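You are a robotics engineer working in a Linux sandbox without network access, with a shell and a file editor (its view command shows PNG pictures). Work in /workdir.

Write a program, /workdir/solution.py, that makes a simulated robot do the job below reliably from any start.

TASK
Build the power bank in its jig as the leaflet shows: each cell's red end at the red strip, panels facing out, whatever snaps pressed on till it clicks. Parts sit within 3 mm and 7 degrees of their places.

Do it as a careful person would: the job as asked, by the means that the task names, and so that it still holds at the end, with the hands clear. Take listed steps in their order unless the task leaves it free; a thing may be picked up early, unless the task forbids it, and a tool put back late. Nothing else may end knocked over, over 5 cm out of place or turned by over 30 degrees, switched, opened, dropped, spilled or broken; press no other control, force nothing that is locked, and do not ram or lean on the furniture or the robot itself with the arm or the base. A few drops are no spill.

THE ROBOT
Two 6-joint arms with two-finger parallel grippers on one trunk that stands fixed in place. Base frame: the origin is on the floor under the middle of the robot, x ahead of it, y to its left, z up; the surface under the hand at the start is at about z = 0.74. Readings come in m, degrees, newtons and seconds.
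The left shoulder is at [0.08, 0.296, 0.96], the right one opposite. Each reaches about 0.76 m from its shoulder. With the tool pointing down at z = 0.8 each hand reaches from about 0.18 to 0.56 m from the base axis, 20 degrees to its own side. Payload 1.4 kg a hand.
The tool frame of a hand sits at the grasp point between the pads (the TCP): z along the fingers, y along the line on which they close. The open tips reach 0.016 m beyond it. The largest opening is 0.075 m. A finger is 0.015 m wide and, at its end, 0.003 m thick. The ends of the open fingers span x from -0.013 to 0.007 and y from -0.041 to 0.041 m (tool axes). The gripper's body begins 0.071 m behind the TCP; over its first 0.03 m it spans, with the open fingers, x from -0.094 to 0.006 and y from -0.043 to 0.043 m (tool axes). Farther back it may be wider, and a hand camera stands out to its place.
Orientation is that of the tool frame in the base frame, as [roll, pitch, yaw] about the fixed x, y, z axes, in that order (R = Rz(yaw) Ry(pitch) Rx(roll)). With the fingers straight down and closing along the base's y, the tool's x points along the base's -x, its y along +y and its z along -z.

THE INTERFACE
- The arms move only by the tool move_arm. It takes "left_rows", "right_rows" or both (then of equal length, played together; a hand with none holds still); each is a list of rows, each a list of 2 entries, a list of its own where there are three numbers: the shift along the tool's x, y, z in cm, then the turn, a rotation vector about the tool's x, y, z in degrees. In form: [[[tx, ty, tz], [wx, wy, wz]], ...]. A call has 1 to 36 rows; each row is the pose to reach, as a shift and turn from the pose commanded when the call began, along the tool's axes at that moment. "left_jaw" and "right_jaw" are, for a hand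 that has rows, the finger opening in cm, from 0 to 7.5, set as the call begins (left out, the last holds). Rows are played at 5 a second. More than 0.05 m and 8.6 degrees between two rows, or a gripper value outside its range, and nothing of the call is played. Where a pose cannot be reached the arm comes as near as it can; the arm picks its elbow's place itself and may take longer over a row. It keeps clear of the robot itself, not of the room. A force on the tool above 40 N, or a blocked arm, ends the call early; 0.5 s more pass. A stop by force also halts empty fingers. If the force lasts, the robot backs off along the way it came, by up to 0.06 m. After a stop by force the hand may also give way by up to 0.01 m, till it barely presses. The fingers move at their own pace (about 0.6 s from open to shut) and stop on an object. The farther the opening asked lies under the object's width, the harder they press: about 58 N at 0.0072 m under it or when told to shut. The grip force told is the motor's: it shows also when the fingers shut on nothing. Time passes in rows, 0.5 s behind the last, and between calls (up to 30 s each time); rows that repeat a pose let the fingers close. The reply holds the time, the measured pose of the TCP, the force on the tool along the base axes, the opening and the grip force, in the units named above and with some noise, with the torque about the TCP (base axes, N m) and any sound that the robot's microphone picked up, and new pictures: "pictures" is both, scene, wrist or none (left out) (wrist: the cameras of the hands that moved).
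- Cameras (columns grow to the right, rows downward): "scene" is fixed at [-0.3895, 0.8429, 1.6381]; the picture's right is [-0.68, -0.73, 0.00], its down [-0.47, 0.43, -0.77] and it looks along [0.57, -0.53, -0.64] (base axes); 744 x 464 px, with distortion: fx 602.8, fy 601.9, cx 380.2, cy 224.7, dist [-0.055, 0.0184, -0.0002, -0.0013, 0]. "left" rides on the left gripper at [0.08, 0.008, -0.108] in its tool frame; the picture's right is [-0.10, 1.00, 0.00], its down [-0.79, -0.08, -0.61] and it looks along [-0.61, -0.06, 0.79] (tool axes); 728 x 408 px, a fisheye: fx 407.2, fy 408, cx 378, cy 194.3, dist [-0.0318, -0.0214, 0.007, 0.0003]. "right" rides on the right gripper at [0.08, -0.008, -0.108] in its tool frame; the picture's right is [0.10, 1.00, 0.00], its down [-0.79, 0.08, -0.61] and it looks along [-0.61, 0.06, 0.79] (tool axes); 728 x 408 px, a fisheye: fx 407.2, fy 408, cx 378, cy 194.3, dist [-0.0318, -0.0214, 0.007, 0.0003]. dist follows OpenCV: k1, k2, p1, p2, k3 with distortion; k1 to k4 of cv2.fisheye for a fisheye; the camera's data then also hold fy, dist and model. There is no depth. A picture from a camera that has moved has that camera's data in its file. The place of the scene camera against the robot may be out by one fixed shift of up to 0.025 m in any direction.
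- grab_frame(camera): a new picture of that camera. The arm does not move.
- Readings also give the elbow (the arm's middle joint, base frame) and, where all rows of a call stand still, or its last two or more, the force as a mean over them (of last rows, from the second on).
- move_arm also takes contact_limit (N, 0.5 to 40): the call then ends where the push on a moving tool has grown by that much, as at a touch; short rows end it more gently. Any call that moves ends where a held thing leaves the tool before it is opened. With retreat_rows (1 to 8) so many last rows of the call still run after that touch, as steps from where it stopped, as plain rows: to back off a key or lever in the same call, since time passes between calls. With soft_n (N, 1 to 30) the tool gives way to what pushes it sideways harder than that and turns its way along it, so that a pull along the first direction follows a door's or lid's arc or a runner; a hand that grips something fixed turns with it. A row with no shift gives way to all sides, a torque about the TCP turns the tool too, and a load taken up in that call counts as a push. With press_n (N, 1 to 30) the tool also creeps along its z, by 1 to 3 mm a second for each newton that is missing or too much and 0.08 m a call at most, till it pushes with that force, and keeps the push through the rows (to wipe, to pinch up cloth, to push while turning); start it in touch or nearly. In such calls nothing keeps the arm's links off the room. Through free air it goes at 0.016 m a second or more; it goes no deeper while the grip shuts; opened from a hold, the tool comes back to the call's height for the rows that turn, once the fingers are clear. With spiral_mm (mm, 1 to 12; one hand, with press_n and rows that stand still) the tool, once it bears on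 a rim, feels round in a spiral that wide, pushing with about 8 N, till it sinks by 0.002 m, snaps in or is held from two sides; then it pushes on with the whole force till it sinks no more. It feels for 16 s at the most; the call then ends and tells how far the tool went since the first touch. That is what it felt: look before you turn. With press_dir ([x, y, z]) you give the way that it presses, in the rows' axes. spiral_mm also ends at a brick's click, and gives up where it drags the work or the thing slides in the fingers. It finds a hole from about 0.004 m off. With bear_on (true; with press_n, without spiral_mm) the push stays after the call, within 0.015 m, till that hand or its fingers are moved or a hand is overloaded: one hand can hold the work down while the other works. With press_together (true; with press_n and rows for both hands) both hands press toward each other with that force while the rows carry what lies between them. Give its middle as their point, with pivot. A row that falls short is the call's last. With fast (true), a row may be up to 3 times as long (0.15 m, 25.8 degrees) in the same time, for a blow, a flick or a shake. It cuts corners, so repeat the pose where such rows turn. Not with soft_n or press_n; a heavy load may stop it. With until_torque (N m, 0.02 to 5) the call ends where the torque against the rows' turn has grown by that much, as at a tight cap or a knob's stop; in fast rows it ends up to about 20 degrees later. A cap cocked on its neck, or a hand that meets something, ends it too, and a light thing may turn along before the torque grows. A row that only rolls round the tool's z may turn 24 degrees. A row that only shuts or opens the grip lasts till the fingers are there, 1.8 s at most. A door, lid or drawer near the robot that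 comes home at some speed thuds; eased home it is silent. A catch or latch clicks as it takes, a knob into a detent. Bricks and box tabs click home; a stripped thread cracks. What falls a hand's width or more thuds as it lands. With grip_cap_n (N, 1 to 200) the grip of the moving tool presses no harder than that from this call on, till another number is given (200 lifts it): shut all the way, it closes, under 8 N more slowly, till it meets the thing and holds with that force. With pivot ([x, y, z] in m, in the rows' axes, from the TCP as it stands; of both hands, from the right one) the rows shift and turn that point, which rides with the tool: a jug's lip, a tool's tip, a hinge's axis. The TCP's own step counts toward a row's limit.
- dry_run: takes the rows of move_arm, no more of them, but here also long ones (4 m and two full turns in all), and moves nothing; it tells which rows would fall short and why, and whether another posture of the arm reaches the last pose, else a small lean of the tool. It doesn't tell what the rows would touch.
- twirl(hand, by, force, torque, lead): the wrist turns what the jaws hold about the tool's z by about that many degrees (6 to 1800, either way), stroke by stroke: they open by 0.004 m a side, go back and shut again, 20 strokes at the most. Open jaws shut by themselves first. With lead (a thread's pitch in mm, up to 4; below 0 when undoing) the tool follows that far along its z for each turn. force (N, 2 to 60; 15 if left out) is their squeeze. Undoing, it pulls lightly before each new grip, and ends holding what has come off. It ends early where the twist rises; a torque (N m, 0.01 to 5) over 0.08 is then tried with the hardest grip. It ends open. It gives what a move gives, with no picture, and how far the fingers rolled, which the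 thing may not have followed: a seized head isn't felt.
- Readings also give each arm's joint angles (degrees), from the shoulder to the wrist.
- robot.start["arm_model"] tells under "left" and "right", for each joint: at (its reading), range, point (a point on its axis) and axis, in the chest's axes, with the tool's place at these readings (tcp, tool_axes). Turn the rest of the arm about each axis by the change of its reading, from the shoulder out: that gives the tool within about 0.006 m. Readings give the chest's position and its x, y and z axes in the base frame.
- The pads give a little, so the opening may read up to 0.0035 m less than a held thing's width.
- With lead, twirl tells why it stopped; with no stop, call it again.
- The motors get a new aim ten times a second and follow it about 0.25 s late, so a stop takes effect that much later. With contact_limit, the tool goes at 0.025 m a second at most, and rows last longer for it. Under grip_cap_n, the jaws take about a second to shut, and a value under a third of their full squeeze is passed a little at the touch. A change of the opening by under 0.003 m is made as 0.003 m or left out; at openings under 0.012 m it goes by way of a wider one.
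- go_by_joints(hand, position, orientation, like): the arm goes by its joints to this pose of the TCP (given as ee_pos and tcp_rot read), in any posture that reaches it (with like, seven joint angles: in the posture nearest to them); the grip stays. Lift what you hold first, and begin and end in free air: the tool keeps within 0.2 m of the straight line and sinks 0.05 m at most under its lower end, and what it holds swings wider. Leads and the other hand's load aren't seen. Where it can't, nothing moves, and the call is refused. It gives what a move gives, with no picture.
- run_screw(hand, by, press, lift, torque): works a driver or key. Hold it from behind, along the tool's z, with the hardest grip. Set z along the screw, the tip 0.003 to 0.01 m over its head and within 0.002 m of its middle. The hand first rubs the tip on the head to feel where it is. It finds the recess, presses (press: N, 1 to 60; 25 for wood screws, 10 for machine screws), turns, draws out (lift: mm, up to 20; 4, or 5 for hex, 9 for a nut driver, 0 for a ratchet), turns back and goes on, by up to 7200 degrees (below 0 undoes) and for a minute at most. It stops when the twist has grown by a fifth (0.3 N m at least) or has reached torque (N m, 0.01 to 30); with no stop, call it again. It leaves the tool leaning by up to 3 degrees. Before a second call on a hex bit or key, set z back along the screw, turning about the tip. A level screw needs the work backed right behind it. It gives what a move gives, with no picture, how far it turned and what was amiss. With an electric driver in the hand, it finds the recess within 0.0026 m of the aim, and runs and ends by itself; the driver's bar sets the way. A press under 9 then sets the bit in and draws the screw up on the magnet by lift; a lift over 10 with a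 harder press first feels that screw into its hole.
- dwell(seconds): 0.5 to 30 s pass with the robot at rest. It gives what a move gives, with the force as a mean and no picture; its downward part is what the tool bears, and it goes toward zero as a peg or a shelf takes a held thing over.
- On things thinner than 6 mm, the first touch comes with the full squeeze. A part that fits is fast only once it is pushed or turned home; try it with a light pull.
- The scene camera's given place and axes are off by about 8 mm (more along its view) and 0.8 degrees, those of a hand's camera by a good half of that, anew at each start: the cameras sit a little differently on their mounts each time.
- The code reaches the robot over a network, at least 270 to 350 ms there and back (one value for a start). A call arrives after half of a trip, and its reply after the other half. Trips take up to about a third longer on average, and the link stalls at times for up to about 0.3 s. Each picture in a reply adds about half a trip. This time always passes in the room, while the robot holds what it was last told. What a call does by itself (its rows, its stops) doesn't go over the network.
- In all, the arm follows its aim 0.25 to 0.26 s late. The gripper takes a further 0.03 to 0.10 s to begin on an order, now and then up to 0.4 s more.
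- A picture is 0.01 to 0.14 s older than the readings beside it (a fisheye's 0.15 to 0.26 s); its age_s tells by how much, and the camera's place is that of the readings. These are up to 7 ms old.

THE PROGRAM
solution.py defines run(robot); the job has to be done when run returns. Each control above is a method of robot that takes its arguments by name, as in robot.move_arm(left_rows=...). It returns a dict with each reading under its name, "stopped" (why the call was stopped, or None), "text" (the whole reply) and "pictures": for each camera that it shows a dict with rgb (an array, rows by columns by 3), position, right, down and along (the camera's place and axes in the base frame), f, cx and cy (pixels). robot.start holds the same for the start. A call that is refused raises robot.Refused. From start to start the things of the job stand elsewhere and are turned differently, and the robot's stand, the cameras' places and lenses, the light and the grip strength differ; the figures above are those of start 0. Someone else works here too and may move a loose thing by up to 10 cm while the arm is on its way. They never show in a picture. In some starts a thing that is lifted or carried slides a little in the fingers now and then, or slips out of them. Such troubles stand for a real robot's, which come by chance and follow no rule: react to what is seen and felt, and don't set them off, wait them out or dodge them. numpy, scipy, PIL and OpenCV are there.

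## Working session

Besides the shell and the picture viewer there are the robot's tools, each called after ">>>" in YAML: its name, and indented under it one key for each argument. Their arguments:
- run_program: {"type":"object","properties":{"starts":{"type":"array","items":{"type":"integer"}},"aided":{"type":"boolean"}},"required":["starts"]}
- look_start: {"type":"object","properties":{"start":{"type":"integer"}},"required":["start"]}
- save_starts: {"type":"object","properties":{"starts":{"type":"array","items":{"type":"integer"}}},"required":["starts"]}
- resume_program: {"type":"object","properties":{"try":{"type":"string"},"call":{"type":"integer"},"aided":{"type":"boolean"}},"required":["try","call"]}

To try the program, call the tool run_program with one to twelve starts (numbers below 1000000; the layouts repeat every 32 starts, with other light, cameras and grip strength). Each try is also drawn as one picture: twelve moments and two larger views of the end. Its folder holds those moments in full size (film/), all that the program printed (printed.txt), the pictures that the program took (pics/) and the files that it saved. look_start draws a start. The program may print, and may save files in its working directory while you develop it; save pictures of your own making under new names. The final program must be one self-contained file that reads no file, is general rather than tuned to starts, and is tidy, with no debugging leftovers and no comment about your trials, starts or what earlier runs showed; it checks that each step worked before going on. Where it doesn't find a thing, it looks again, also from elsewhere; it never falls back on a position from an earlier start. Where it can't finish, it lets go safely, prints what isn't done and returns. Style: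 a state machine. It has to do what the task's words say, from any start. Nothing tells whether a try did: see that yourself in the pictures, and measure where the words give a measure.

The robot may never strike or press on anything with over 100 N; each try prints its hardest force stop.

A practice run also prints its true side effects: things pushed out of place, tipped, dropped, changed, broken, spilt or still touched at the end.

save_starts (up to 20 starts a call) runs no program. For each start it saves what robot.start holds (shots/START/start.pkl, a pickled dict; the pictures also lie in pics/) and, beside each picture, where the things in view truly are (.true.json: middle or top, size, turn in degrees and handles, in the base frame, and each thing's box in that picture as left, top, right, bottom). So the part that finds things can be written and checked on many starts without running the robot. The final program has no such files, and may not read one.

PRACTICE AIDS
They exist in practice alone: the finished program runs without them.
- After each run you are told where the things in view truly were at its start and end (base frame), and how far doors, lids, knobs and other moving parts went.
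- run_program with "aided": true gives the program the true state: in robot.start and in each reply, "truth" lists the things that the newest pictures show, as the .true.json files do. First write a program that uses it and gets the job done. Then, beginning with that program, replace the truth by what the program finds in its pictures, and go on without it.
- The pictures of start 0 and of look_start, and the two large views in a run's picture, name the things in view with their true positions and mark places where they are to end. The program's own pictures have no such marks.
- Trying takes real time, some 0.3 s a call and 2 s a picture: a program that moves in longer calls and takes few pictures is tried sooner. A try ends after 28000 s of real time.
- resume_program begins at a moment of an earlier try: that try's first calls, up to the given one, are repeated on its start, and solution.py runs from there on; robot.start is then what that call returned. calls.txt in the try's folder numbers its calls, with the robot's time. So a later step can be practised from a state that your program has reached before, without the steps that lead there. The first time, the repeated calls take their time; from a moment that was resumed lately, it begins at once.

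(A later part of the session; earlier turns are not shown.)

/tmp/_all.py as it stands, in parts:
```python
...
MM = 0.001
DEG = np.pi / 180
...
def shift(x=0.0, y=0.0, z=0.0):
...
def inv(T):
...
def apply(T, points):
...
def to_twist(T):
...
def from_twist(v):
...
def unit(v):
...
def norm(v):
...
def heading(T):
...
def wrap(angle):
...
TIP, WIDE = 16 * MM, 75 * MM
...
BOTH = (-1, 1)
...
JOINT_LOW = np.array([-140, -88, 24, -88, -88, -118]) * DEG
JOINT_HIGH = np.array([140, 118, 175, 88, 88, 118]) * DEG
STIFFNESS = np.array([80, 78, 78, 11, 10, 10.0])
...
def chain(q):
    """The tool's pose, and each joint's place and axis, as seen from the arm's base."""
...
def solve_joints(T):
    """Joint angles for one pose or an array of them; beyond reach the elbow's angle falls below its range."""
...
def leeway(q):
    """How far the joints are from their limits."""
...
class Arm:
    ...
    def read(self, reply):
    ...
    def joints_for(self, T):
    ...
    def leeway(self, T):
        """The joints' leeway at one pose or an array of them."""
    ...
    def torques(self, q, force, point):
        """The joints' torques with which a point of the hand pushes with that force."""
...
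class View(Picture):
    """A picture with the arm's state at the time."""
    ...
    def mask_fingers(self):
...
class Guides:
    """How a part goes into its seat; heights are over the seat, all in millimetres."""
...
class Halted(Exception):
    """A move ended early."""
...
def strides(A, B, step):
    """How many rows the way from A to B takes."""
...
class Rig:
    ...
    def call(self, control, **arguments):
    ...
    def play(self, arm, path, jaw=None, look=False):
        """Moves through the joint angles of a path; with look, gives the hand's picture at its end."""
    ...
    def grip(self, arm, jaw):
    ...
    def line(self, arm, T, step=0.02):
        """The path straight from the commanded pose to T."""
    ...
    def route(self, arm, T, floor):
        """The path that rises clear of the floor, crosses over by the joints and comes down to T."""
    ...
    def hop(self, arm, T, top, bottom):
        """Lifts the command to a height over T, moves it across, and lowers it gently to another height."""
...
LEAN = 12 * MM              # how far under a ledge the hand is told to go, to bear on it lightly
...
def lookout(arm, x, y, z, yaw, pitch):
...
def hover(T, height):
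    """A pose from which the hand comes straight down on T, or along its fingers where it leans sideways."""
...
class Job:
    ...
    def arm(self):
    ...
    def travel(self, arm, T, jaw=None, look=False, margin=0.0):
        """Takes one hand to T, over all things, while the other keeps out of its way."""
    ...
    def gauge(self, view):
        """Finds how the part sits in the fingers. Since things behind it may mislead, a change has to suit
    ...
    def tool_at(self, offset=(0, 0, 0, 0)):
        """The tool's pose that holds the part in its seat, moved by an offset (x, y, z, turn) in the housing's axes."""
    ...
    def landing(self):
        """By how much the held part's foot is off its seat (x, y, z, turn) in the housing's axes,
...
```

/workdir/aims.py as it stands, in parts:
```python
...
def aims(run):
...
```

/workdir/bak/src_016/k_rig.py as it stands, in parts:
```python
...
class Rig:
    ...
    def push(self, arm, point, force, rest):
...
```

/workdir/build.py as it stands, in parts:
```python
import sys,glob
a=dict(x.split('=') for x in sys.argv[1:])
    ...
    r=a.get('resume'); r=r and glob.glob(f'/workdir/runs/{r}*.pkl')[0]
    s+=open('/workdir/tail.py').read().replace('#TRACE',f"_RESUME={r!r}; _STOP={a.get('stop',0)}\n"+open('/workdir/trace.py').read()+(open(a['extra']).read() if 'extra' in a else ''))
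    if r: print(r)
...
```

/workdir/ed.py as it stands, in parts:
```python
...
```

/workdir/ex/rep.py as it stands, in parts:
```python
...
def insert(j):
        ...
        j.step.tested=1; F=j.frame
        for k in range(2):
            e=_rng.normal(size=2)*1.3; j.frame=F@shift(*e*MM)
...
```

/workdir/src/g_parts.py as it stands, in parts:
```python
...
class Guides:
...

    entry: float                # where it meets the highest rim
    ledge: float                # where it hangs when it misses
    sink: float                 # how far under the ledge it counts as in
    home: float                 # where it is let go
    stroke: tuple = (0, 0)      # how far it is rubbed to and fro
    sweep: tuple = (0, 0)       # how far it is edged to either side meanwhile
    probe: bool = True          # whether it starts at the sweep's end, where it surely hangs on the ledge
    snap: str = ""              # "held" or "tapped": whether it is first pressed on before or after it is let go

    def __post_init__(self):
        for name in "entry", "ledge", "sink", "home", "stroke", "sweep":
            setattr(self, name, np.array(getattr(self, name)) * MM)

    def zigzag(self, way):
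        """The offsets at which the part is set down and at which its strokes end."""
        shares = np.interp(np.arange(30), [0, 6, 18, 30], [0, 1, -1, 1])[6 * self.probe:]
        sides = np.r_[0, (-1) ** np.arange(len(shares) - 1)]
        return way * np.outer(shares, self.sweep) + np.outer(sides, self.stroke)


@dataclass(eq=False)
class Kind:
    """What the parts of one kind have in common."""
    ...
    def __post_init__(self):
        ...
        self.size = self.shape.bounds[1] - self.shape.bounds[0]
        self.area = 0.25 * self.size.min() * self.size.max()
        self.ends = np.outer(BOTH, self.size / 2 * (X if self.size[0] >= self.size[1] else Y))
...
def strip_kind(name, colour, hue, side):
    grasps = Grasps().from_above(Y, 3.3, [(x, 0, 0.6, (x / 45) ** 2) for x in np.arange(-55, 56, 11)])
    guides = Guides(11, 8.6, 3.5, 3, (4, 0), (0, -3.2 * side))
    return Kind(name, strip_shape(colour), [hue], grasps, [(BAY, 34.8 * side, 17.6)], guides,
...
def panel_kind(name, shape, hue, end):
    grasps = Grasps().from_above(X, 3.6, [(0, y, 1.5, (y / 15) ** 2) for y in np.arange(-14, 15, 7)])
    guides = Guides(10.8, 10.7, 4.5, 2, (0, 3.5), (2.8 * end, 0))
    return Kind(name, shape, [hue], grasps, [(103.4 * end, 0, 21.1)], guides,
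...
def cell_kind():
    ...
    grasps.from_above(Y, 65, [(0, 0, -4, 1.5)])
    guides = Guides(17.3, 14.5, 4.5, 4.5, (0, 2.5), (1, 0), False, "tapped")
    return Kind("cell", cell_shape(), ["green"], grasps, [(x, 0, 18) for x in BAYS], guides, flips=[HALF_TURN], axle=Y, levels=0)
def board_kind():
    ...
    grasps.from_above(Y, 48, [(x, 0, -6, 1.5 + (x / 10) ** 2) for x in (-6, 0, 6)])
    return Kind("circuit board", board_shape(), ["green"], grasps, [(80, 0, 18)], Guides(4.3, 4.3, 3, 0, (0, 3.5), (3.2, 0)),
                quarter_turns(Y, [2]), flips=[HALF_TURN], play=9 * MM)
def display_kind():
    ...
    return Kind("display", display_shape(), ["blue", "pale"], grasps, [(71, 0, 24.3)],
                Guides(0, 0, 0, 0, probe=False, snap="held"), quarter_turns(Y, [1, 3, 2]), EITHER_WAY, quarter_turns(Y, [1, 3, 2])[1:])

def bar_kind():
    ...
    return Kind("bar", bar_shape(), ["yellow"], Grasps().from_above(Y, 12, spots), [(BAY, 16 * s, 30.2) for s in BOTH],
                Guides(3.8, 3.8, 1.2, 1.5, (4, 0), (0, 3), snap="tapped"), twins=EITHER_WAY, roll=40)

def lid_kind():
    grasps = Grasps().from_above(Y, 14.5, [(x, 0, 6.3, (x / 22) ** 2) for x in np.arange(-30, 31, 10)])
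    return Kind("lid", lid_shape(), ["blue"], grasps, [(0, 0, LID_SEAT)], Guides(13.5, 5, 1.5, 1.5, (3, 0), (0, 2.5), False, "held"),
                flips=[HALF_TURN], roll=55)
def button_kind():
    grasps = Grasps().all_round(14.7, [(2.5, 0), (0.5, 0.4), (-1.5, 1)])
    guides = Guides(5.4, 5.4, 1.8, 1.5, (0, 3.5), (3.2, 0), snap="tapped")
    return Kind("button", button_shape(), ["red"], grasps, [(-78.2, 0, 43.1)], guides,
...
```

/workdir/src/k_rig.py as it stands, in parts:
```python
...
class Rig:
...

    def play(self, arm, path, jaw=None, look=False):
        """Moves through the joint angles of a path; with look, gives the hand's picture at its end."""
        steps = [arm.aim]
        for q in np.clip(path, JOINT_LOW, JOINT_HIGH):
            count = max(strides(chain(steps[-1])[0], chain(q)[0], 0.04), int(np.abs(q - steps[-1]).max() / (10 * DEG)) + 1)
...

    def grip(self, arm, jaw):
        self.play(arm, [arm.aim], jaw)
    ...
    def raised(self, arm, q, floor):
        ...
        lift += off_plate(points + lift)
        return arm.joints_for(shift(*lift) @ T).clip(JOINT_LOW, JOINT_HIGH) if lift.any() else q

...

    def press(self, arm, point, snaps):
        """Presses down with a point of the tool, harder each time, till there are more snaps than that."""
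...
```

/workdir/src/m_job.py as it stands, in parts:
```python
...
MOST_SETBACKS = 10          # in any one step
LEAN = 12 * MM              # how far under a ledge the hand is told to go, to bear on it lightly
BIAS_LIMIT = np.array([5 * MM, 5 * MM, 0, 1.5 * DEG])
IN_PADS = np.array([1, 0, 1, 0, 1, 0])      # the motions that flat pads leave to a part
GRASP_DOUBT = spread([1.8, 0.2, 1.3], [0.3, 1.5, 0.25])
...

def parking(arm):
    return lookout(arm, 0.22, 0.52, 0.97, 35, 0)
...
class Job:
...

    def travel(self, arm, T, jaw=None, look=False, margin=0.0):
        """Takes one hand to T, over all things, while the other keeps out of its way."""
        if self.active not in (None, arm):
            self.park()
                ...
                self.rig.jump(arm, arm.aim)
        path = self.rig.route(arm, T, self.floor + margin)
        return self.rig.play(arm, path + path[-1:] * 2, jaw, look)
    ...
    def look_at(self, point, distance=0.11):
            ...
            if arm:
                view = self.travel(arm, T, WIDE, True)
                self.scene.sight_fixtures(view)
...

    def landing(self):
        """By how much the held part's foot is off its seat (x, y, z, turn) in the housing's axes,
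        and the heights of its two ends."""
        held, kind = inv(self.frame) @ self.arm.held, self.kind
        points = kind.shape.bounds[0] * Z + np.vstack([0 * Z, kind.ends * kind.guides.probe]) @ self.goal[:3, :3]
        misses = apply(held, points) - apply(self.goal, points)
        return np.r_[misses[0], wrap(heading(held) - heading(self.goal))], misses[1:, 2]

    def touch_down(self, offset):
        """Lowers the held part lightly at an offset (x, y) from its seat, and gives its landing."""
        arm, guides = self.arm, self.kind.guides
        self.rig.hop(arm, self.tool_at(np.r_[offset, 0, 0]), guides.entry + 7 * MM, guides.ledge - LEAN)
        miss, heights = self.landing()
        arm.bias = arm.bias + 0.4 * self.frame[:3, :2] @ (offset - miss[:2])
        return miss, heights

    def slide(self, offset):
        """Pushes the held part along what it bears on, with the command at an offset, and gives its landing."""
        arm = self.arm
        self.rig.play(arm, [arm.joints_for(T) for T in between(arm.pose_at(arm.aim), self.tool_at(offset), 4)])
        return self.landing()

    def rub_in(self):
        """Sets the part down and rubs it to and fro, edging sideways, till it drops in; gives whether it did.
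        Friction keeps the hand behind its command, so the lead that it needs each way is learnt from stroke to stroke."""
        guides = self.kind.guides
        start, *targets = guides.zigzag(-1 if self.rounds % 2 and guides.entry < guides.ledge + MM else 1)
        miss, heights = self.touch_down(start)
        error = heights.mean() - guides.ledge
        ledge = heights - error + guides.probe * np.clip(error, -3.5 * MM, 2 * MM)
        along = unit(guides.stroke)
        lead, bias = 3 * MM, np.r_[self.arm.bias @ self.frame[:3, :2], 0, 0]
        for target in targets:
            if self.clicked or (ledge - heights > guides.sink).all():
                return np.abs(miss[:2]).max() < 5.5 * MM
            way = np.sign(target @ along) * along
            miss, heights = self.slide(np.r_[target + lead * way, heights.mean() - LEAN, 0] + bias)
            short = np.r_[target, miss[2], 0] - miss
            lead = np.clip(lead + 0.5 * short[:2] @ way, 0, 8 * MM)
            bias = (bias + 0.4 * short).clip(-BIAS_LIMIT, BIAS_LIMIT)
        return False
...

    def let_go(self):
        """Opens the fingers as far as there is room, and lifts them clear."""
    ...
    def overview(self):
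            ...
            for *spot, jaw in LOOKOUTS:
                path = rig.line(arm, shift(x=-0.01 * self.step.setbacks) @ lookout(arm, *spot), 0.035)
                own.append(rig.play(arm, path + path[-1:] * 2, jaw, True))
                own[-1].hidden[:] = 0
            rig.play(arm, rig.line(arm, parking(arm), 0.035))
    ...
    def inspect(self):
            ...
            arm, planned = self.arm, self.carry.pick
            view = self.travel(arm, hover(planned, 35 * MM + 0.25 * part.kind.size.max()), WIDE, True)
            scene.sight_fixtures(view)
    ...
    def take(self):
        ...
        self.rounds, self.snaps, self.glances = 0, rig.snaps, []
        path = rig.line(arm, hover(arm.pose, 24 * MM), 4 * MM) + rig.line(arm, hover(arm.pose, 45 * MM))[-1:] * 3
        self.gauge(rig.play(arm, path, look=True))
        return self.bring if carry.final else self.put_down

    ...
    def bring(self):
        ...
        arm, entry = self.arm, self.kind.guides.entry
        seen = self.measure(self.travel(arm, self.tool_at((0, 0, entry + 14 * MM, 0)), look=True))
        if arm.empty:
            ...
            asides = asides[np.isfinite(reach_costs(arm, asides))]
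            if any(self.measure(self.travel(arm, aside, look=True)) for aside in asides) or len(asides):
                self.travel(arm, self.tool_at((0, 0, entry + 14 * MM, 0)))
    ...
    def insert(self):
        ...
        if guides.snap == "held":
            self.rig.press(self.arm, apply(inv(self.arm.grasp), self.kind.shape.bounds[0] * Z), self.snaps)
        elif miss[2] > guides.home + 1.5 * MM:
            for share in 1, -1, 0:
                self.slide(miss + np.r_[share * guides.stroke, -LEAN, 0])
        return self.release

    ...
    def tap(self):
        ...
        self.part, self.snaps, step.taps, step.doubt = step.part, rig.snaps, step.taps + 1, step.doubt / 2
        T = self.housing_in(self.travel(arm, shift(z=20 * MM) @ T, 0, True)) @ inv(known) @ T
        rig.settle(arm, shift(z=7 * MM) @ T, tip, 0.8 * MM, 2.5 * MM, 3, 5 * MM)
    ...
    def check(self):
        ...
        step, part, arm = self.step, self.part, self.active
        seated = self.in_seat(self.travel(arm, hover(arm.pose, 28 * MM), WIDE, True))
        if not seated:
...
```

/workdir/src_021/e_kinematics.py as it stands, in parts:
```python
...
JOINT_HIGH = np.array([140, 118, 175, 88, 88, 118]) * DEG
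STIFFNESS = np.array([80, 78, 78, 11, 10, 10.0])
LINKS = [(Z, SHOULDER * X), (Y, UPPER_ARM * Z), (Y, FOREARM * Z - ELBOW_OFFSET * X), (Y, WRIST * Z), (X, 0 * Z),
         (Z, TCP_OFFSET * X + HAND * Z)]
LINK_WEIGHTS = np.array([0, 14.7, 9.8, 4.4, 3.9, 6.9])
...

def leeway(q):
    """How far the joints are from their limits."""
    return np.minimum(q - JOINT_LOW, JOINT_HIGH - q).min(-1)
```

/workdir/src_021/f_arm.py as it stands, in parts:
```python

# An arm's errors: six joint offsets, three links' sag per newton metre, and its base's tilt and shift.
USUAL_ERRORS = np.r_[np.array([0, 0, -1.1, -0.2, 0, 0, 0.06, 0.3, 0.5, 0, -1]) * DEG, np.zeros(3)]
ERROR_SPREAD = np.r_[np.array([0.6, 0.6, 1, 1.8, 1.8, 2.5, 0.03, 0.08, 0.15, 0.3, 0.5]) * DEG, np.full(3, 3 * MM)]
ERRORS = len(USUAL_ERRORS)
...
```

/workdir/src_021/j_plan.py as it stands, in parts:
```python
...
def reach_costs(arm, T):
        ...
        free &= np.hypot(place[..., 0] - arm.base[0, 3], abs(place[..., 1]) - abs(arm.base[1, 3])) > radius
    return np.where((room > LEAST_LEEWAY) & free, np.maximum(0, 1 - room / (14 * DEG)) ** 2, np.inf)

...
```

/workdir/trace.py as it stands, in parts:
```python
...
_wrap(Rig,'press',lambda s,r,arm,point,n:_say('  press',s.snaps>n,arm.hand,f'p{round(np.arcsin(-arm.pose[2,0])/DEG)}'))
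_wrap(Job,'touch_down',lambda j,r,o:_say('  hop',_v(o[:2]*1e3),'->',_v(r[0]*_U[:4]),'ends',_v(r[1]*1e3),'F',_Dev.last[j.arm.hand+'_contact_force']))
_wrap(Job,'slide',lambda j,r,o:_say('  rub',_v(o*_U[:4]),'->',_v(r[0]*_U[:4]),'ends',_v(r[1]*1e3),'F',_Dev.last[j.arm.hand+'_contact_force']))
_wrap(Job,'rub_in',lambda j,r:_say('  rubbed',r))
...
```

```bash
cd /workdir && cat > fr3.py <<'EOF'
from off import *
for s in (0,1,2,3,5,6,8,11,16,20,21):
    run=f'025_start{s}'; L,_=log(run)
    j=state(run,14); arms={a.hand:a for a in j.rig.arms}; aims={h:a.aim for h,a in arms.items()}; D={h:[] for h in arms}; prev={h:[a.aim] for h,a in arms.items()}
    for n in range(15,len(L)+1):
        name,k,r=L[n]
        if name!='move_arm' or r['stopped']: break
        h='left' if 'left_rows' in k else 'right'; arm=arms[h]; rows=k[h+'_rows']
        Q=[solve_joints(chain(aims[h])[0]@from_twist(np.r_[np.array(x[0])/100,np.array(x[1])*DEG])) for x in rows]
        aims[h]=Q[-1]; arm.read(r)
        if r['pictures'] and len(rows)>6:
            p=np.zeros(6)
            for a,b in zip(Q,Q[1:]): p=(p+(b-a)/(0.5*DEG)).clip(-1,1)
            D[h].append((p,(Q[-1]-arm.q)*STIFFNESS,n,arm.q[2]/DEG))
    o=[]
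    for h in D:
        if len(D[h])<8: continue
        P=np.array([d[0] for d in D[h]]); T=np.array([d[1] for d in D[h]]); f=[]
        for i in range(6):
            A=np.c_[P[:,i],np.ones(len(P))]; c=np.linalg.lstsq(A,T[:,i],rcond=None)[0]; f.append((*c,np.std(T[:,i]-A@c)))
        f=np.array(f); print(s,h[0],len(P),'fric',V(f[:,0],2),'| off',V(f[:,1],2),'| res',V(f[:,2],2))
    if s==8:
        for d in D['left']: print(d[2],V(d[0],0),'|',V(d[1],2),round(d[3]))
EOF
python3 fr3.py 2>/dev/null
```

```text
0 l 13 fric 0.15 0.60 0.17 0.07 0.03 0.04 | off 0.02 -0.14 0.00 -0.01 -0.01 -0.00 | res 0.08 0.19 0.53 0.05 0.03 0.02
0 r 8 fric 0.23 0.49 0.17 0.05 -0.05 0.05 | off 0.03 -0.00 0.04 -0.00 -0.01 0.00 | res 0.11 0.27 0.29 0.04 0.03 0.02
1 l 14 fric 0.13 0.44 0.56 0.07 0.04 0.03 | off 0.01 0.08 -0.14 0.01 -0.01 -0.01 | res 0.08 0.27 0.61 0.05 0.02 0.02
1 r 12 fric 0.12 0.33 0.51 0.08 0.03 0.03 | off -0.08 -0.19 -0.18 0.02 0.00 -0.01 | res 0.13 0.58 0.51 0.07 0.02 0.03
2 l 15 fric 0.16 0.61 -0.46 0.04 0.02 0.04 | off -0.03 0.20 -0.19 0.04 -0.00 -0.01 | res 0.14 0.50 0.78 0.07 0.02 0.02
3 l 11 fric 0.14 0.53 0.22 0.05 -0.02 0.03 | off 0.09 -0.34 0.16 -0.02 0.01 0.01 | res 0.11 0.60 0.63 0.05 0.08 0.02
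3 r 13 fric 0.09 0.53 0.28 0.05 0.04 0.01 | off -0.04 0.01 -0.21 0.00 0.01 0.00 | res 0.09 0.25 0.41 0.05 0.03 0.02
5 l 10 fric 0.15 0.79 0.52 0.02 0.00 0.05 | off 0.01 -0.13 -0.06 -0.01 0.01 -0.01 | res 0.11 0.30 0.84 0.10 0.03 0.03
5 r 13 fric 0.14 0.64 0.16 0.03 0.03 0.02 | off 0.01 -0.12 0.10 0.01 0.01 0.01 | res 0.15 0.44 0.90 0.09 0.03 0.02
8 l 20 fric 0.13 0.56 0.52 0.06 0.02 0.03 | off -0.02 -0.18 -0.17 0.05 0.00 0.01 | res 0.09 0.31 0.81 0.11 0.02 0.02
8 r 11 fric 0.11 0.88 -0.15 0.00 0.05 0.05 | off -0.06 -0.10 -0.22 0.01 0.01 -0.02 | res 0.09 0.31 0.57 0.07 0.02 0.03
15 -1 1 -1 1 -1 1 | -0.10 0.92 -1.55 0.27 -0.05 0.07 26
28 1 -1 -1 -1 1 -1 | 0.24 -0.39 0.13 -0.04 0.03 -0.02 38
29 -1 1 -1 1 -1 1 | -0.06 -0.07 -0.94 0.07 -0.00 0.04 29
41 1 -1 1 -1 -1 -1 | 0.05 -0.85 0.39 -0.04 -0.02 -0.01 46
42 1 -1 1 1 1 1 | 0.18 -0.57 -0.27 0.04 0.04 0.06 47
49 0 -1 -1 1 0 1 | 0.09 -0.33 -0.94 0.10 0.01 0.02 48
50 -1 1 1 -1 1 1 | -0.08 0.08 0.80 -0.08 0.04 0.06 90
67 1 1 1 -1 0 1 | 0.06 0.32 0.06 -0.01 0.02 0.01 90
76 -1 -1 1 -1 -1 -1 | -0.07 -0.75 0.25 0.04 -0.01 -0.03 92
77 1 1 -1 1 1 -1 | -0.01 0.52 -2.75 0.41 0.06 -0.05 27
90 -1 -1 1 -1 -1 1 | -0.23 -0.59 0.60 -0.04 -0.02 0.03 58
91 1 1 -1 1 1 -1 | 0.07 0.05 -0.12 0.03 -0.00 -0.05 34
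92 -1 -1 1 -1 1 1 | -0.29 -1.01 0.78 -0.11 0.02 0.04 72
103 -0 -1 -1 1 0 0 | -0.02 -0.63 0.71 0.00 -0.01 -0.00 34
104 -1 1 1 -1 1 1 | -0.22 0.37 0.05 0.01 -0.01 0.02 97
133 -1 1 1 -1 0 -1 | -0.36 0.38 0.18 -0.01 -0.03 -0.04 97
201 -1 1 -1 -1 1 -1 | -0.02 0.79 -1.77 0.18 0.01 0.00 39
208 1 -1 -1 1 0 1 | 0.17 -1.53 1.02 -0.05 0.03 0.05 40
209 1 1 1 -1 -1 1 | 0.02 0.38 0.37 -0.04 -0.04 0.04 110
266 -1 1 1 -1 -0 -1 | -0.07 0.37 0.58 -0.08 0.04 -0.01 110
11 l 8 fric 0.16 0.26 0.15 0.08 0.02 0.05 | off -0.02 0.11 -0.16 0.06 -0.01 0.00 | res 0.15 0.56 1.07 0.08 0.03 0.01
16 l 15 fric 0.13 0.72 0.13 0.03 0.02 0.03 | off 0.02 0.18 -0.36 0.03 -0.00 0.00 | res 0.11 0.35 0.81 0.06 0.02 0.02
16 r 12 fric 0.06 0.50 0.20 0.05 0.05 0.04 | off 0.01 -0.05 0.19 -0.03 0.00 0.01 | res 0.08 0.21 0.41 0.05 0.02 0.01
20 l 12 fric 0.11 0.65 0.28 0.04 0.02 0.04 | off -0.07 0.21 -0.34 0.02 -0.01 -0.00 | res 0.14 0.41 0.86 0.08 0.04 0.02
20 r 9 fric 0.05 0.66 0.68 0.06 0.03 0.04 | off 0.00 -0.12 0.30 -0.03 0.02 -0.02 | res 0.11 0.64 0.91 0.11 0.03 0.02
21 l 12 fric 0.07 0.27 -0.43 0.04 0.04 0.03 | off 0.00 -0.02 0.15 0.01 -0.01 -0.00 | res 0.12 0.59 0.94 0.09 0.04 0.01
```

```bash
cd /workdir && cat > t.py <<'EOF'
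from off import *
run='025_start8'; ims=[]
for c,st in ((15,14),(28,27)):
    j=state(run,st,'inspect'); v=view_of(j,run,c); S=j.scene
    print(V(v.q/DEG),V(j.part.place*1e3),true(j.part), log(run)[0][c][2]['pictures']['left'].get('age_s'), log(run)[0][c][2]['t'],log(run)[0][c-1][2]['t'],len(log(run)[0][c][1]['left_rows']))
    ims.append(draw(v,[(b.shape,inv(v.camera)@b.pose,[]) for b in [S.trays[0],j.part]],1,None))
save(ims,cols=2)
EOF
python3 t.py
```

```text
3.7 70.7 26.4 77.8 -6.0 106.7 603.8 396.6 754.0 true 603 394 757 y-101 t0 (est 603.8 396.6 754.0) 0.197 69.7 33.7 24
12.7 64.1 37.9 63.9 -2.3 -63.5 619.3 385.2 756.6 true 602 394 757 y-101 t8 (est 619.3 385.2 756.6) 0.174 94.8 87.4 31
```

View /workdir/v/a.png

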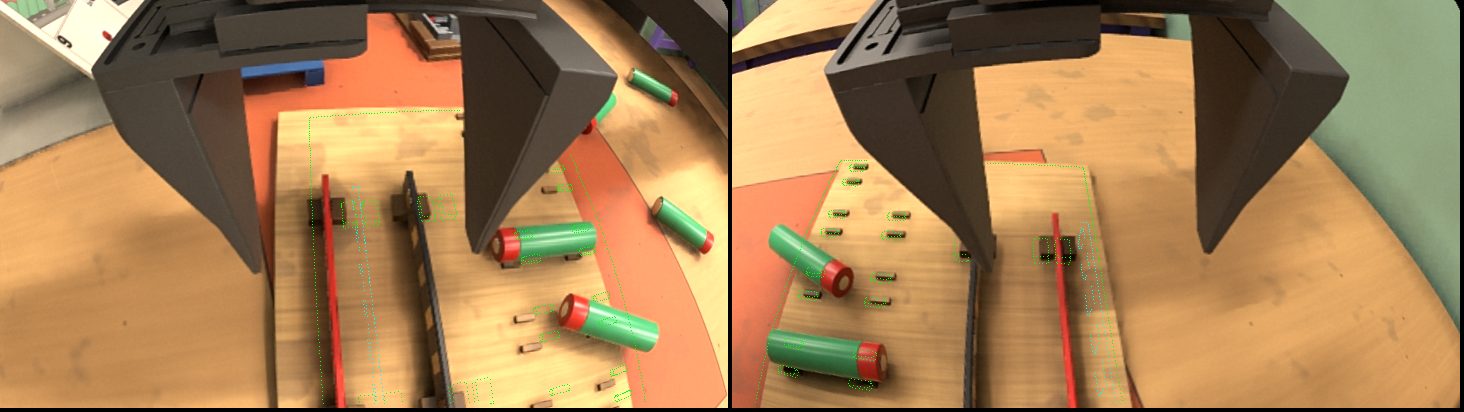

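```bash
cd /workdir && cat > /tmp/e.py <<'EOF'
from ed import *
sub('e_kinematics','STIFFNESS = np.array([80, 78, 78, 11, 10, 10.0])\n','STIFFNESS = np.array([80, 78, 78, 11, 10, 10.0])\nFRICTION = np.array([0.2, 0.55, 0.45, 0.06, 0.035, 0.035])\n')
cut('e_kinematics','def leeway(q):','\n\n# An arm','''def leeway(q):
    """How far the joints are from their limits; the nearly straight elbow gains little reach by turning."""
    return np.minimum((q - JOINT_LOW) * [1, 1, 0.45, 1, 1, 1], JOINT_HIGH - q).min(-1)


def within_limits(q):
    """The allowed joint angles that keep the hand nearest to where q would put it."""
    return (q + max(JOINT_LOW[2] - q[2], 0) * np.array([0, -0.49, 1, -0.51, 0, 0])).clip(JOINT_LOW, JOINT_HIGH)
''')
sub('k_rig','for q in np.clip(path, JOINT_LOW, JOINT_HIGH):','for q in map(within_limits, path):')
sub('k_rig','arm.joints_for(shift(*lift) @ T).clip(JOINT_LOW, JOINT_HIGH) if','within_limits(arm.joints_for(shift(*lift) @ T)) if')
sub('j_plan','np.maximum(0, 1 - room / (14 * DEG)) ** 2, np.inf)','1.5 * np.maximum(0, 1 - room / (12 * DEG)) ** 2, np.inf)')
cut('k_rig','    def play(self','    def grip(self','''    def play(self, arm, path, jaw=None, pictures="none"):
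        """Moves through the joint angles of a path."""
        steps = [arm.aim]
        for q in map(within_limits, path):
            count = max(strides(chain(steps[-1])[0], chain(q)[0], 0.04), int(np.abs(q - steps[-1]).max() / (10 * DEG)) + 1)
            steps += list(np.linspace(steps[-1], q, count + 1)[1:])
        options = {} if jaw is None else {arm.hand + "_jaw": 100 * min(max(jaw, 0.0), WIDE)}
        for first in range(1, len(steps), 36):
            origin, part = inv(chain(arm.aim)[0]), steps[first:first + 36]
            twists = [to_twist(origin @ chain(q)[0]) for q in part]
            options[arm.hand + "_rows"] = [[(t[:3] * 100).tolist(), (t[3:] / DEG).tolist()] for t in twists]
            reply = self.call("move_arm", pictures=pictures, **options)
            options, arm.aim = {}, part[-1]
            if reply["stopped"] or any("out of reach" in key for key in reply):
                arm.aim, arm.adrift = arm.q, True
                raise Halted(reply["stopped"] or "a pose is out of reach")
        return reply

    def look(self, arm):
        """The hand's picture, once the arm has come to rest."""
        for _ in range(3):
            before = arm.pose
            reply = self.play(arm, [arm.aim], pictures="wrist")
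            if norm((arm.pose - before)[:3, 3]) < 1.5 * MM:
                break
        return View(arm, reply["pictures"][arm.hand]).mask_fingers()

''')
sub('k_rig','''    def press(self''','''    def rub(self, arm, T, point, load, push):
        """Bears with a load on a point of the tool and pushes it along to where T puts it; then the push ends."""
        q, point = arm.joints_for(T), apply(T, point)
        rest = q + arm.torques(q, -load * Z, point) / STIFFNESS
        far = rest + (arm.torques(q, push, point) + FRICTION * np.tanh((q - arm.q) / (0.3 * DEG))) / STIFFNESS
        self.play(arm, [*np.linspace(arm.aim, far, 4)[1:], far, far, rest] if push.any() else [rest, rest])

    def press(self''')
cut('m_job','    def travel(self','        if self.active not in','''    def travel(self, arm, T, jaw=None, margin=0.0):
        """Takes one hand to T, over all things, while the other keeps out of its way."""
''')
cut('m_job','        path = self.rig.route(arm, T, self.floor + margin)','    def park','''        self.rig.play(arm, self.rig.route(arm, T, self.floor + margin), jaw)

    def view_from(self, arm, T, jaw=None):
        self.travel(arm, T, jaw)
        return self.rig.look(arm)

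''')
sub('m_job','view = self.travel(arm, T, WIDE, True)','view = self.view_from(arm, T, WIDE)')
sub('m_job','''                path = rig.line(arm, shift(x=-0.01 * self.step.setbacks) @ lookout(arm, *spot), 0.035)
                own.append(rig.play(arm, path + path[-1:] * 2, jaw, True))
''','''                rig.play(arm, rig.line(arm, shift(x=-0.01 * self.step.setbacks) @ lookout(arm, *spot), 0.035), jaw)
                own.append(rig.look(arm))
''')
sub('m_job','self.travel(arm, hover(planned, 35 * MM + 0.25 * part.kind.size.max()), WIDE, True)','self.view_from(arm, hover(planned, 35 * MM + 0.25 * part.kind.size.max()), WIDE)')
sub('m_job','''        path = rig.line(arm, hover(arm.pose, 24 * MM), 4 * MM) + rig.line(arm, hover(arm.pose, 45 * MM))[-1:] * 3
        self.gauge(rig.play(arm, path, look=True))
''','''        rig.play(arm, rig.line(arm, hover(arm.pose, 24 * MM), 4 * MM) + [arm.joints_for(hover(arm.pose, 45 * MM))])
        self.gauge(rig.look(arm))
''')
sub('m_job','self.travel(arm, self.tool_at((0, 0, entry + 14 * MM, 0)), look=True)','self.view_from(arm, self.tool_at((0, 0, entry + 14 * MM, 0)))')
sub('m_job','self.travel(arm, aside, look=True)','self.view_from(arm, aside)')
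sub('m_job','self.travel(arm, shift(z=20 * MM) @ T, 0, True)','self.view_from(arm, shift(z=20 * MM) @ T, 0)')
sub('m_job','self.travel(arm, hover(arm.pose, 28 * MM), WIDE, True)','self.view_from(arm, hover(arm.pose, 28 * MM), WIDE)')

cut('g_parts','    ledge: float ','@dataclass(eq=False)\nclass Kind','''    ledge: float                # where it hangs when it misses
    sink: float                 # by how much it has to drop from where it first landed to count as in
    low: float                  # under which it is in, wherever it first landed
    home: float                 # where it is let go
    stroke: tuple = (0, 0)      # how far it is rubbed to and fro
    edging: tuple = (0,)        # through which offsets it is edged meanwhile, square to the strokes
    snap: str = ""              # "held" or "tapped": whether it is first pressed on before or after it is let go

    def __post_init__(self):
        for name in "entry", "ledge", "sink", "low", "home", "stroke", "edging":
            setattr(self, name, np.array(getattr(self, name)) * MM)

    def zigzag(self):
        """The offsets at which the part is set down and at which its strokes end."""
        across = np.interp(np.arange(0, len(self.edging) - 1, 0.1), np.arange(len(self.edging)), self.edging)
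        sides = np.r_[0, (-1) ** np.arange(len(across) - 1)]
        return np.outer(across, self.stroke == 0) + np.outer(sides, self.stroke)


''')
sub('g_parts','Guides(11, 8.6, 3.5, 3, (4, 0), (0, -3.2 * side))','Guides(11, 8.6, 3.7, 3.6, 3, (3.5, 0), np.array([-4, 3, -2]) * side)')
sub('g_parts','Guides(10.8, 10.7, 4.5, 2, (0, 3.5), (2.8 * end, 0))','Guides(10.8, 10.7, 6.5, 4.4, 2, (0, 2.8), np.array([0, -2.5, 2]) * end)')
sub('g_parts','Guides(17.3, 14.5, 4.5, 4.5, (0, 2.5), (1, 0), False, "tapped")','Guides(17.3, 14.5, 7, 10, 4.5, (0, 2.5), (0, 1), "tapped")')
sub('g_parts','Guides(4.3, 4.3, 3, 0, (0, 3.5), (3.2, 0))','Guides(4.3, 4.3, 3.3, 0.6, 0, (0, 3), (2.5, -2.5, 3))')
sub('g_parts','Guides(0, 0, 0, 0, probe=False, snap="held")','Guides(0, 0, 0, 0, 0, snap="held")')
sub('g_parts','Guides(3.8, 3.8, 1.2, 1.5, (4, 0), (0, 3), snap="tapped")','Guides(3.8, 3.8, 1.2, -2.5, 1.5, (3.5, 0), (3.2, -2.5, 3), "tapped")')
sub('g_parts','Guides(13.5, 5, 1.5, 1.5, (3, 0), (0, 2.5), False, "held")','Guides(13.5, 5, 4.5, 3.5, 1.5, (3, 0), (0, 2.5, -2.5), "held")')
sub('g_parts','Guides(5.4, 5.4, 1.8, 1.5, (0, 3.5), (3.2, 0), snap="tapped")','Guides(5.4, 5.4, 2, 0.8, 1.5, (0, 3), (3, -2.5, 3), "tapped")')
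cut('m_job','LEAN = 12','IN_PADS =','''LOAD = 2.2                  # newtons with which a part bears on a ledge
SOFTNESS = 7.5 * MM         # how far the hand gives way sideways to a newton
''')
cut('m_job','    def landing(self','    def let_go','''    def landing(self):
        """By how much the held part's foot is off its seat (x, y, z, turn) in the housing's axes,
        and the heights of its two ends."""
        held, kind = inv(self.frame) @ self.arm.held, self.kind
        points = kind.foot + np.vstack([0 * Z, kind.ends * (kind.axle is None)]) @ self.goal[:3, :3]
        misses = apply(held, points) - apply(self.goal, points)
        return np.r_[misses[0], wrap(heading(held) - heading(self.goal))], misses[1:, 2]

    def touch_down(self, offset):
        """Lowers the held part lightly at an offset (x, y) from its seat, and gives its landing."""
        arm, guides = self.arm, self.kind.guides
        self.rig.hop(arm, self.tool_at(np.r_[offset, 0, 0]), guides.entry + 7 * MM, guides.ledge - 8 * MM)
        miss = self.landing()[0]
        arm.bias = arm.bias + 0.4 * self.frame[:3, :2] @ (offset - miss[:2])
        return miss

    def slide(self, offset, push=(0, 0)):
        """Pushes the held part along what it bears on, to an offset, and gives its landing."""
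        foot = apply(inv(self.arm.grasp), self.kind.foot)
        self.rig.rub(self.arm, self.tool_at(offset), foot, LOAD, self.frame[:3, :2] @ push)
        return self.landing()

    def rub_in(self):
        """Sets the part down and rubs it to and fro, edging sideways, till it drops in; gives whether it did.
        The push that it takes each way is learnt from stroke to stroke."""
        guides = self.kind.guides
        start, *targets = guides.zigzag()
        miss, heights = self.slide(self.touch_down(start) * [1, 1, 1, 0])
        ledge = heights - max(heights.mean() - guides.ledge - 3 * MM, 0)
        pushes = np.outer([1, -1], 0.5 * unit(guides.stroke))
        for count, target in enumerate(targets):
            if self.clicked or heights.max() < guides.low or (ledge - heights).min() > guides.sink:
                return np.abs(miss[:2]).max() < 6 * MM
            if np.abs(miss[:2]).max() > 7 * MM:
                break
            miss, heights = self.slide(np.r_[target, miss[2], 0], pushes[count % 2])
            pushes[count % 2] += (0.6 * (target - miss[:2]) / SOFTNESS).clip(-0.4, 0.4)
            pushes = pushes.clip(-1 - 2 * (guides.stroke > 0), 1 + 2 * (guides.stroke > 0))
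        return False

    def set_on(self):
        """Sets the part down till it lands on its seat; gives whether it did."""
        return any(norm(self.touch_down(np.zeros(2))[:2]) < 0.9 * MM or self.clicked for _ in range(8))

''')
sub('m_job','apply(inv(self.arm.grasp), self.kind.shape.bounds[0] * Z), self.snaps)','apply(inv(self.arm.grasp), self.kind.foot), self.snaps)')
sub('m_job','''            for share in 1, -1, 0:
                self.slide(miss + np.r_[share * guides.stroke, -LEAN, 0])
''','''            for way in BOTH:
                miss = self.slide(miss - [0, 0, 2 * MM, 0], 0.7 * way * unit(guides.stroke))[0]
''')
sub('g_parts','        self.area = 0.25','        self.foot = self.shape.bounds[0] * Z\n        self.area = 0.25')
sub('/workdir/trace.py',"_v(r[0]*_U[:4]),'ends',_v(r[1]*1e3),'F',_Dev.last[j.arm.hand+'_contact_force']))\n_wrap(Job,'slide',lambda j,r,o:_say('  rub',_v(o*_U[:4]),'->',_v(r[0]*_U[:4]),'ends',_v(r[1]*1e3),'F'","_v(r*_U[:4]),'ends',_v(j.landing()[1]*1e3),'F',_Dev.last[j.arm.hand+'_contact_force']))\n_wrap(Job,'slide',lambda j,r,o,p=(0,0):_say('  rub',_v(o[:2]*1e3),_v(p),'->',_v(r[0]*_U[:4]),'ends',_v(r[1]*1e3),'F'")
EOF
PYTHONPATH=/workdir python3 /tmp/e.py; grep -n "look=True\|, True)" src/*.py; python3 build.py extra=ex/rep.py
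```

```text
src/k_rig.py:70:        return self.play(arm, [arm.aim], look=True)
src/m_job.py:139:                view = self.travel(arm, T, WIDE, True)
src/m_job.py:275:                own.append(rig.play(arm, path + path[-1:] * 2, jaw, True))
src/m_job.py:340:            view = self.travel(arm, hover(planned, 35 * MM + 0.25 * part.kind.size.max()), WIDE, True)
src/m_job.py:378:        self.gauge(rig.play(arm, path, look=True))
src/m_job.py:403:        seen = self.measure(self.travel(arm, self.tool_at((0, 0, entry + 14 * MM, 0)), look=True))
src/m_job.py:409:            if any(self.measure(self.travel(arm, aside, look=True)) for aside in asides) or len(asides):
src/m_job.py:448:        T = self.housing_in(self.travel(arm, shift(z=20 * MM) @ T, 0, True)) @ inv(known) @ T
src/m_job.py:461:        seated = self.in_seat(self.travel(arm, hover(arm.pose, 28 * MM), WIDE, True))Traceback (most recent call last):
  File "/tmp/e.py", line 3, in <module>
    cut('e_kinematics','def leeway(q):','\n\n# An arm','''def leeway(q):
    ~~~^^^^^^^^^^^^^^^^^^^^^^^^^^^^^^^^^^^^^^^^^^^^^^^^^^^^^^^^^^^^^^^^^
        """How far the joints are from their limits; the nearly straight elbow gains little reach by turning."""
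        ^^^^^^^^^^^^^^^^^^^^^^^^^^^^^^^^^^^^^^^^^^^^^^^^^^^^^^^^^^^^^^^^^^^^^^^^^^^^^^^^^^^^^^^^^^^^^^^^^^^^^^^^
    ...<5 lines>...
        return (q + max(JOINT_LOW[2] - q[2], 0) * np.array([0, -0.49, 1, -0.51, 0, 0])).clip(JOINT_LOW, JOINT_HIGH)
        ^^^^^^^^^^^^^^^^^^^^^^^^^^^^^^^^^^^^^^^^^^^^^^^^^^^^^^^^^^^^^^^^^^^^^^^^^^^^^^^^^^^^^^^^^^^^^^^^^^^^^^^^^^^
    ''')
    ^^^^
  File "/workdir/ed.py", line 6, in cut
    s=open(f).read(); i=s.index(a); j=s.index(b,i) if b else len(s); open(f,'w').write(s[:i]+new+s[j:])
                                      ~~~~~~~^^^^^
ValueError: substring not found
```

```bash
cd /workdir && tail -5 src/e_kinematics.py; sed -i "2d" /tmp/e.py && sed -i "s|cut('e_kinematics','def leeway(q):','\\\\n\\\\n# An arm',|cut('e_kinematics','def leeway(q):',None,|" /tmp/e.py && sed -n 2p /tmp/e.py && PYTHONPATH=/workdir python3 /tmp/e.py; grep -n "look=True\|, True)" src/*.py; python3 build.py extra=ex/rep.py; head -5 src/f_arm.py
```

```text
def leeway(q):
    """How far the joints are from their limits."""
    return np.minimum(q - JOINT_LOW, JOINT_HIGH - q).min(-1)
cut('e_kinematics','def leeway(q):',None,'''def leeway(q):


# An arm's errors: six joint offsets, three links' sag per newton metre, and its base's tilt and shift.
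USUAL_ERRORS = np.r_[np.array([0, 0, -1.1, -0.2, 0, 0, 0.06, 0.3, 0.5, 0, -1]) * DEG, np.zeros(3)]
ERROR_SPREAD = np.r_[np.array([0.6, 0.6, 1, 1.8, 1.8, 2.5, 0.03, 0.08, 0.15, 0.3, 0.5]) * DEG, np.full(3, 3 * MM)]
```

```bash
cd /workdir && sed -i 's/_ONLY=.*/_ONLY=[0,1,8,10,11,12,14,15]/; s/for k in range(2)/for k in range(1)/' ex/rep.py && sed -i '/^Job.pressable/d' ex/rep.py && python3 build.py extra=ex/rep.py
```

```text
(no output)
```

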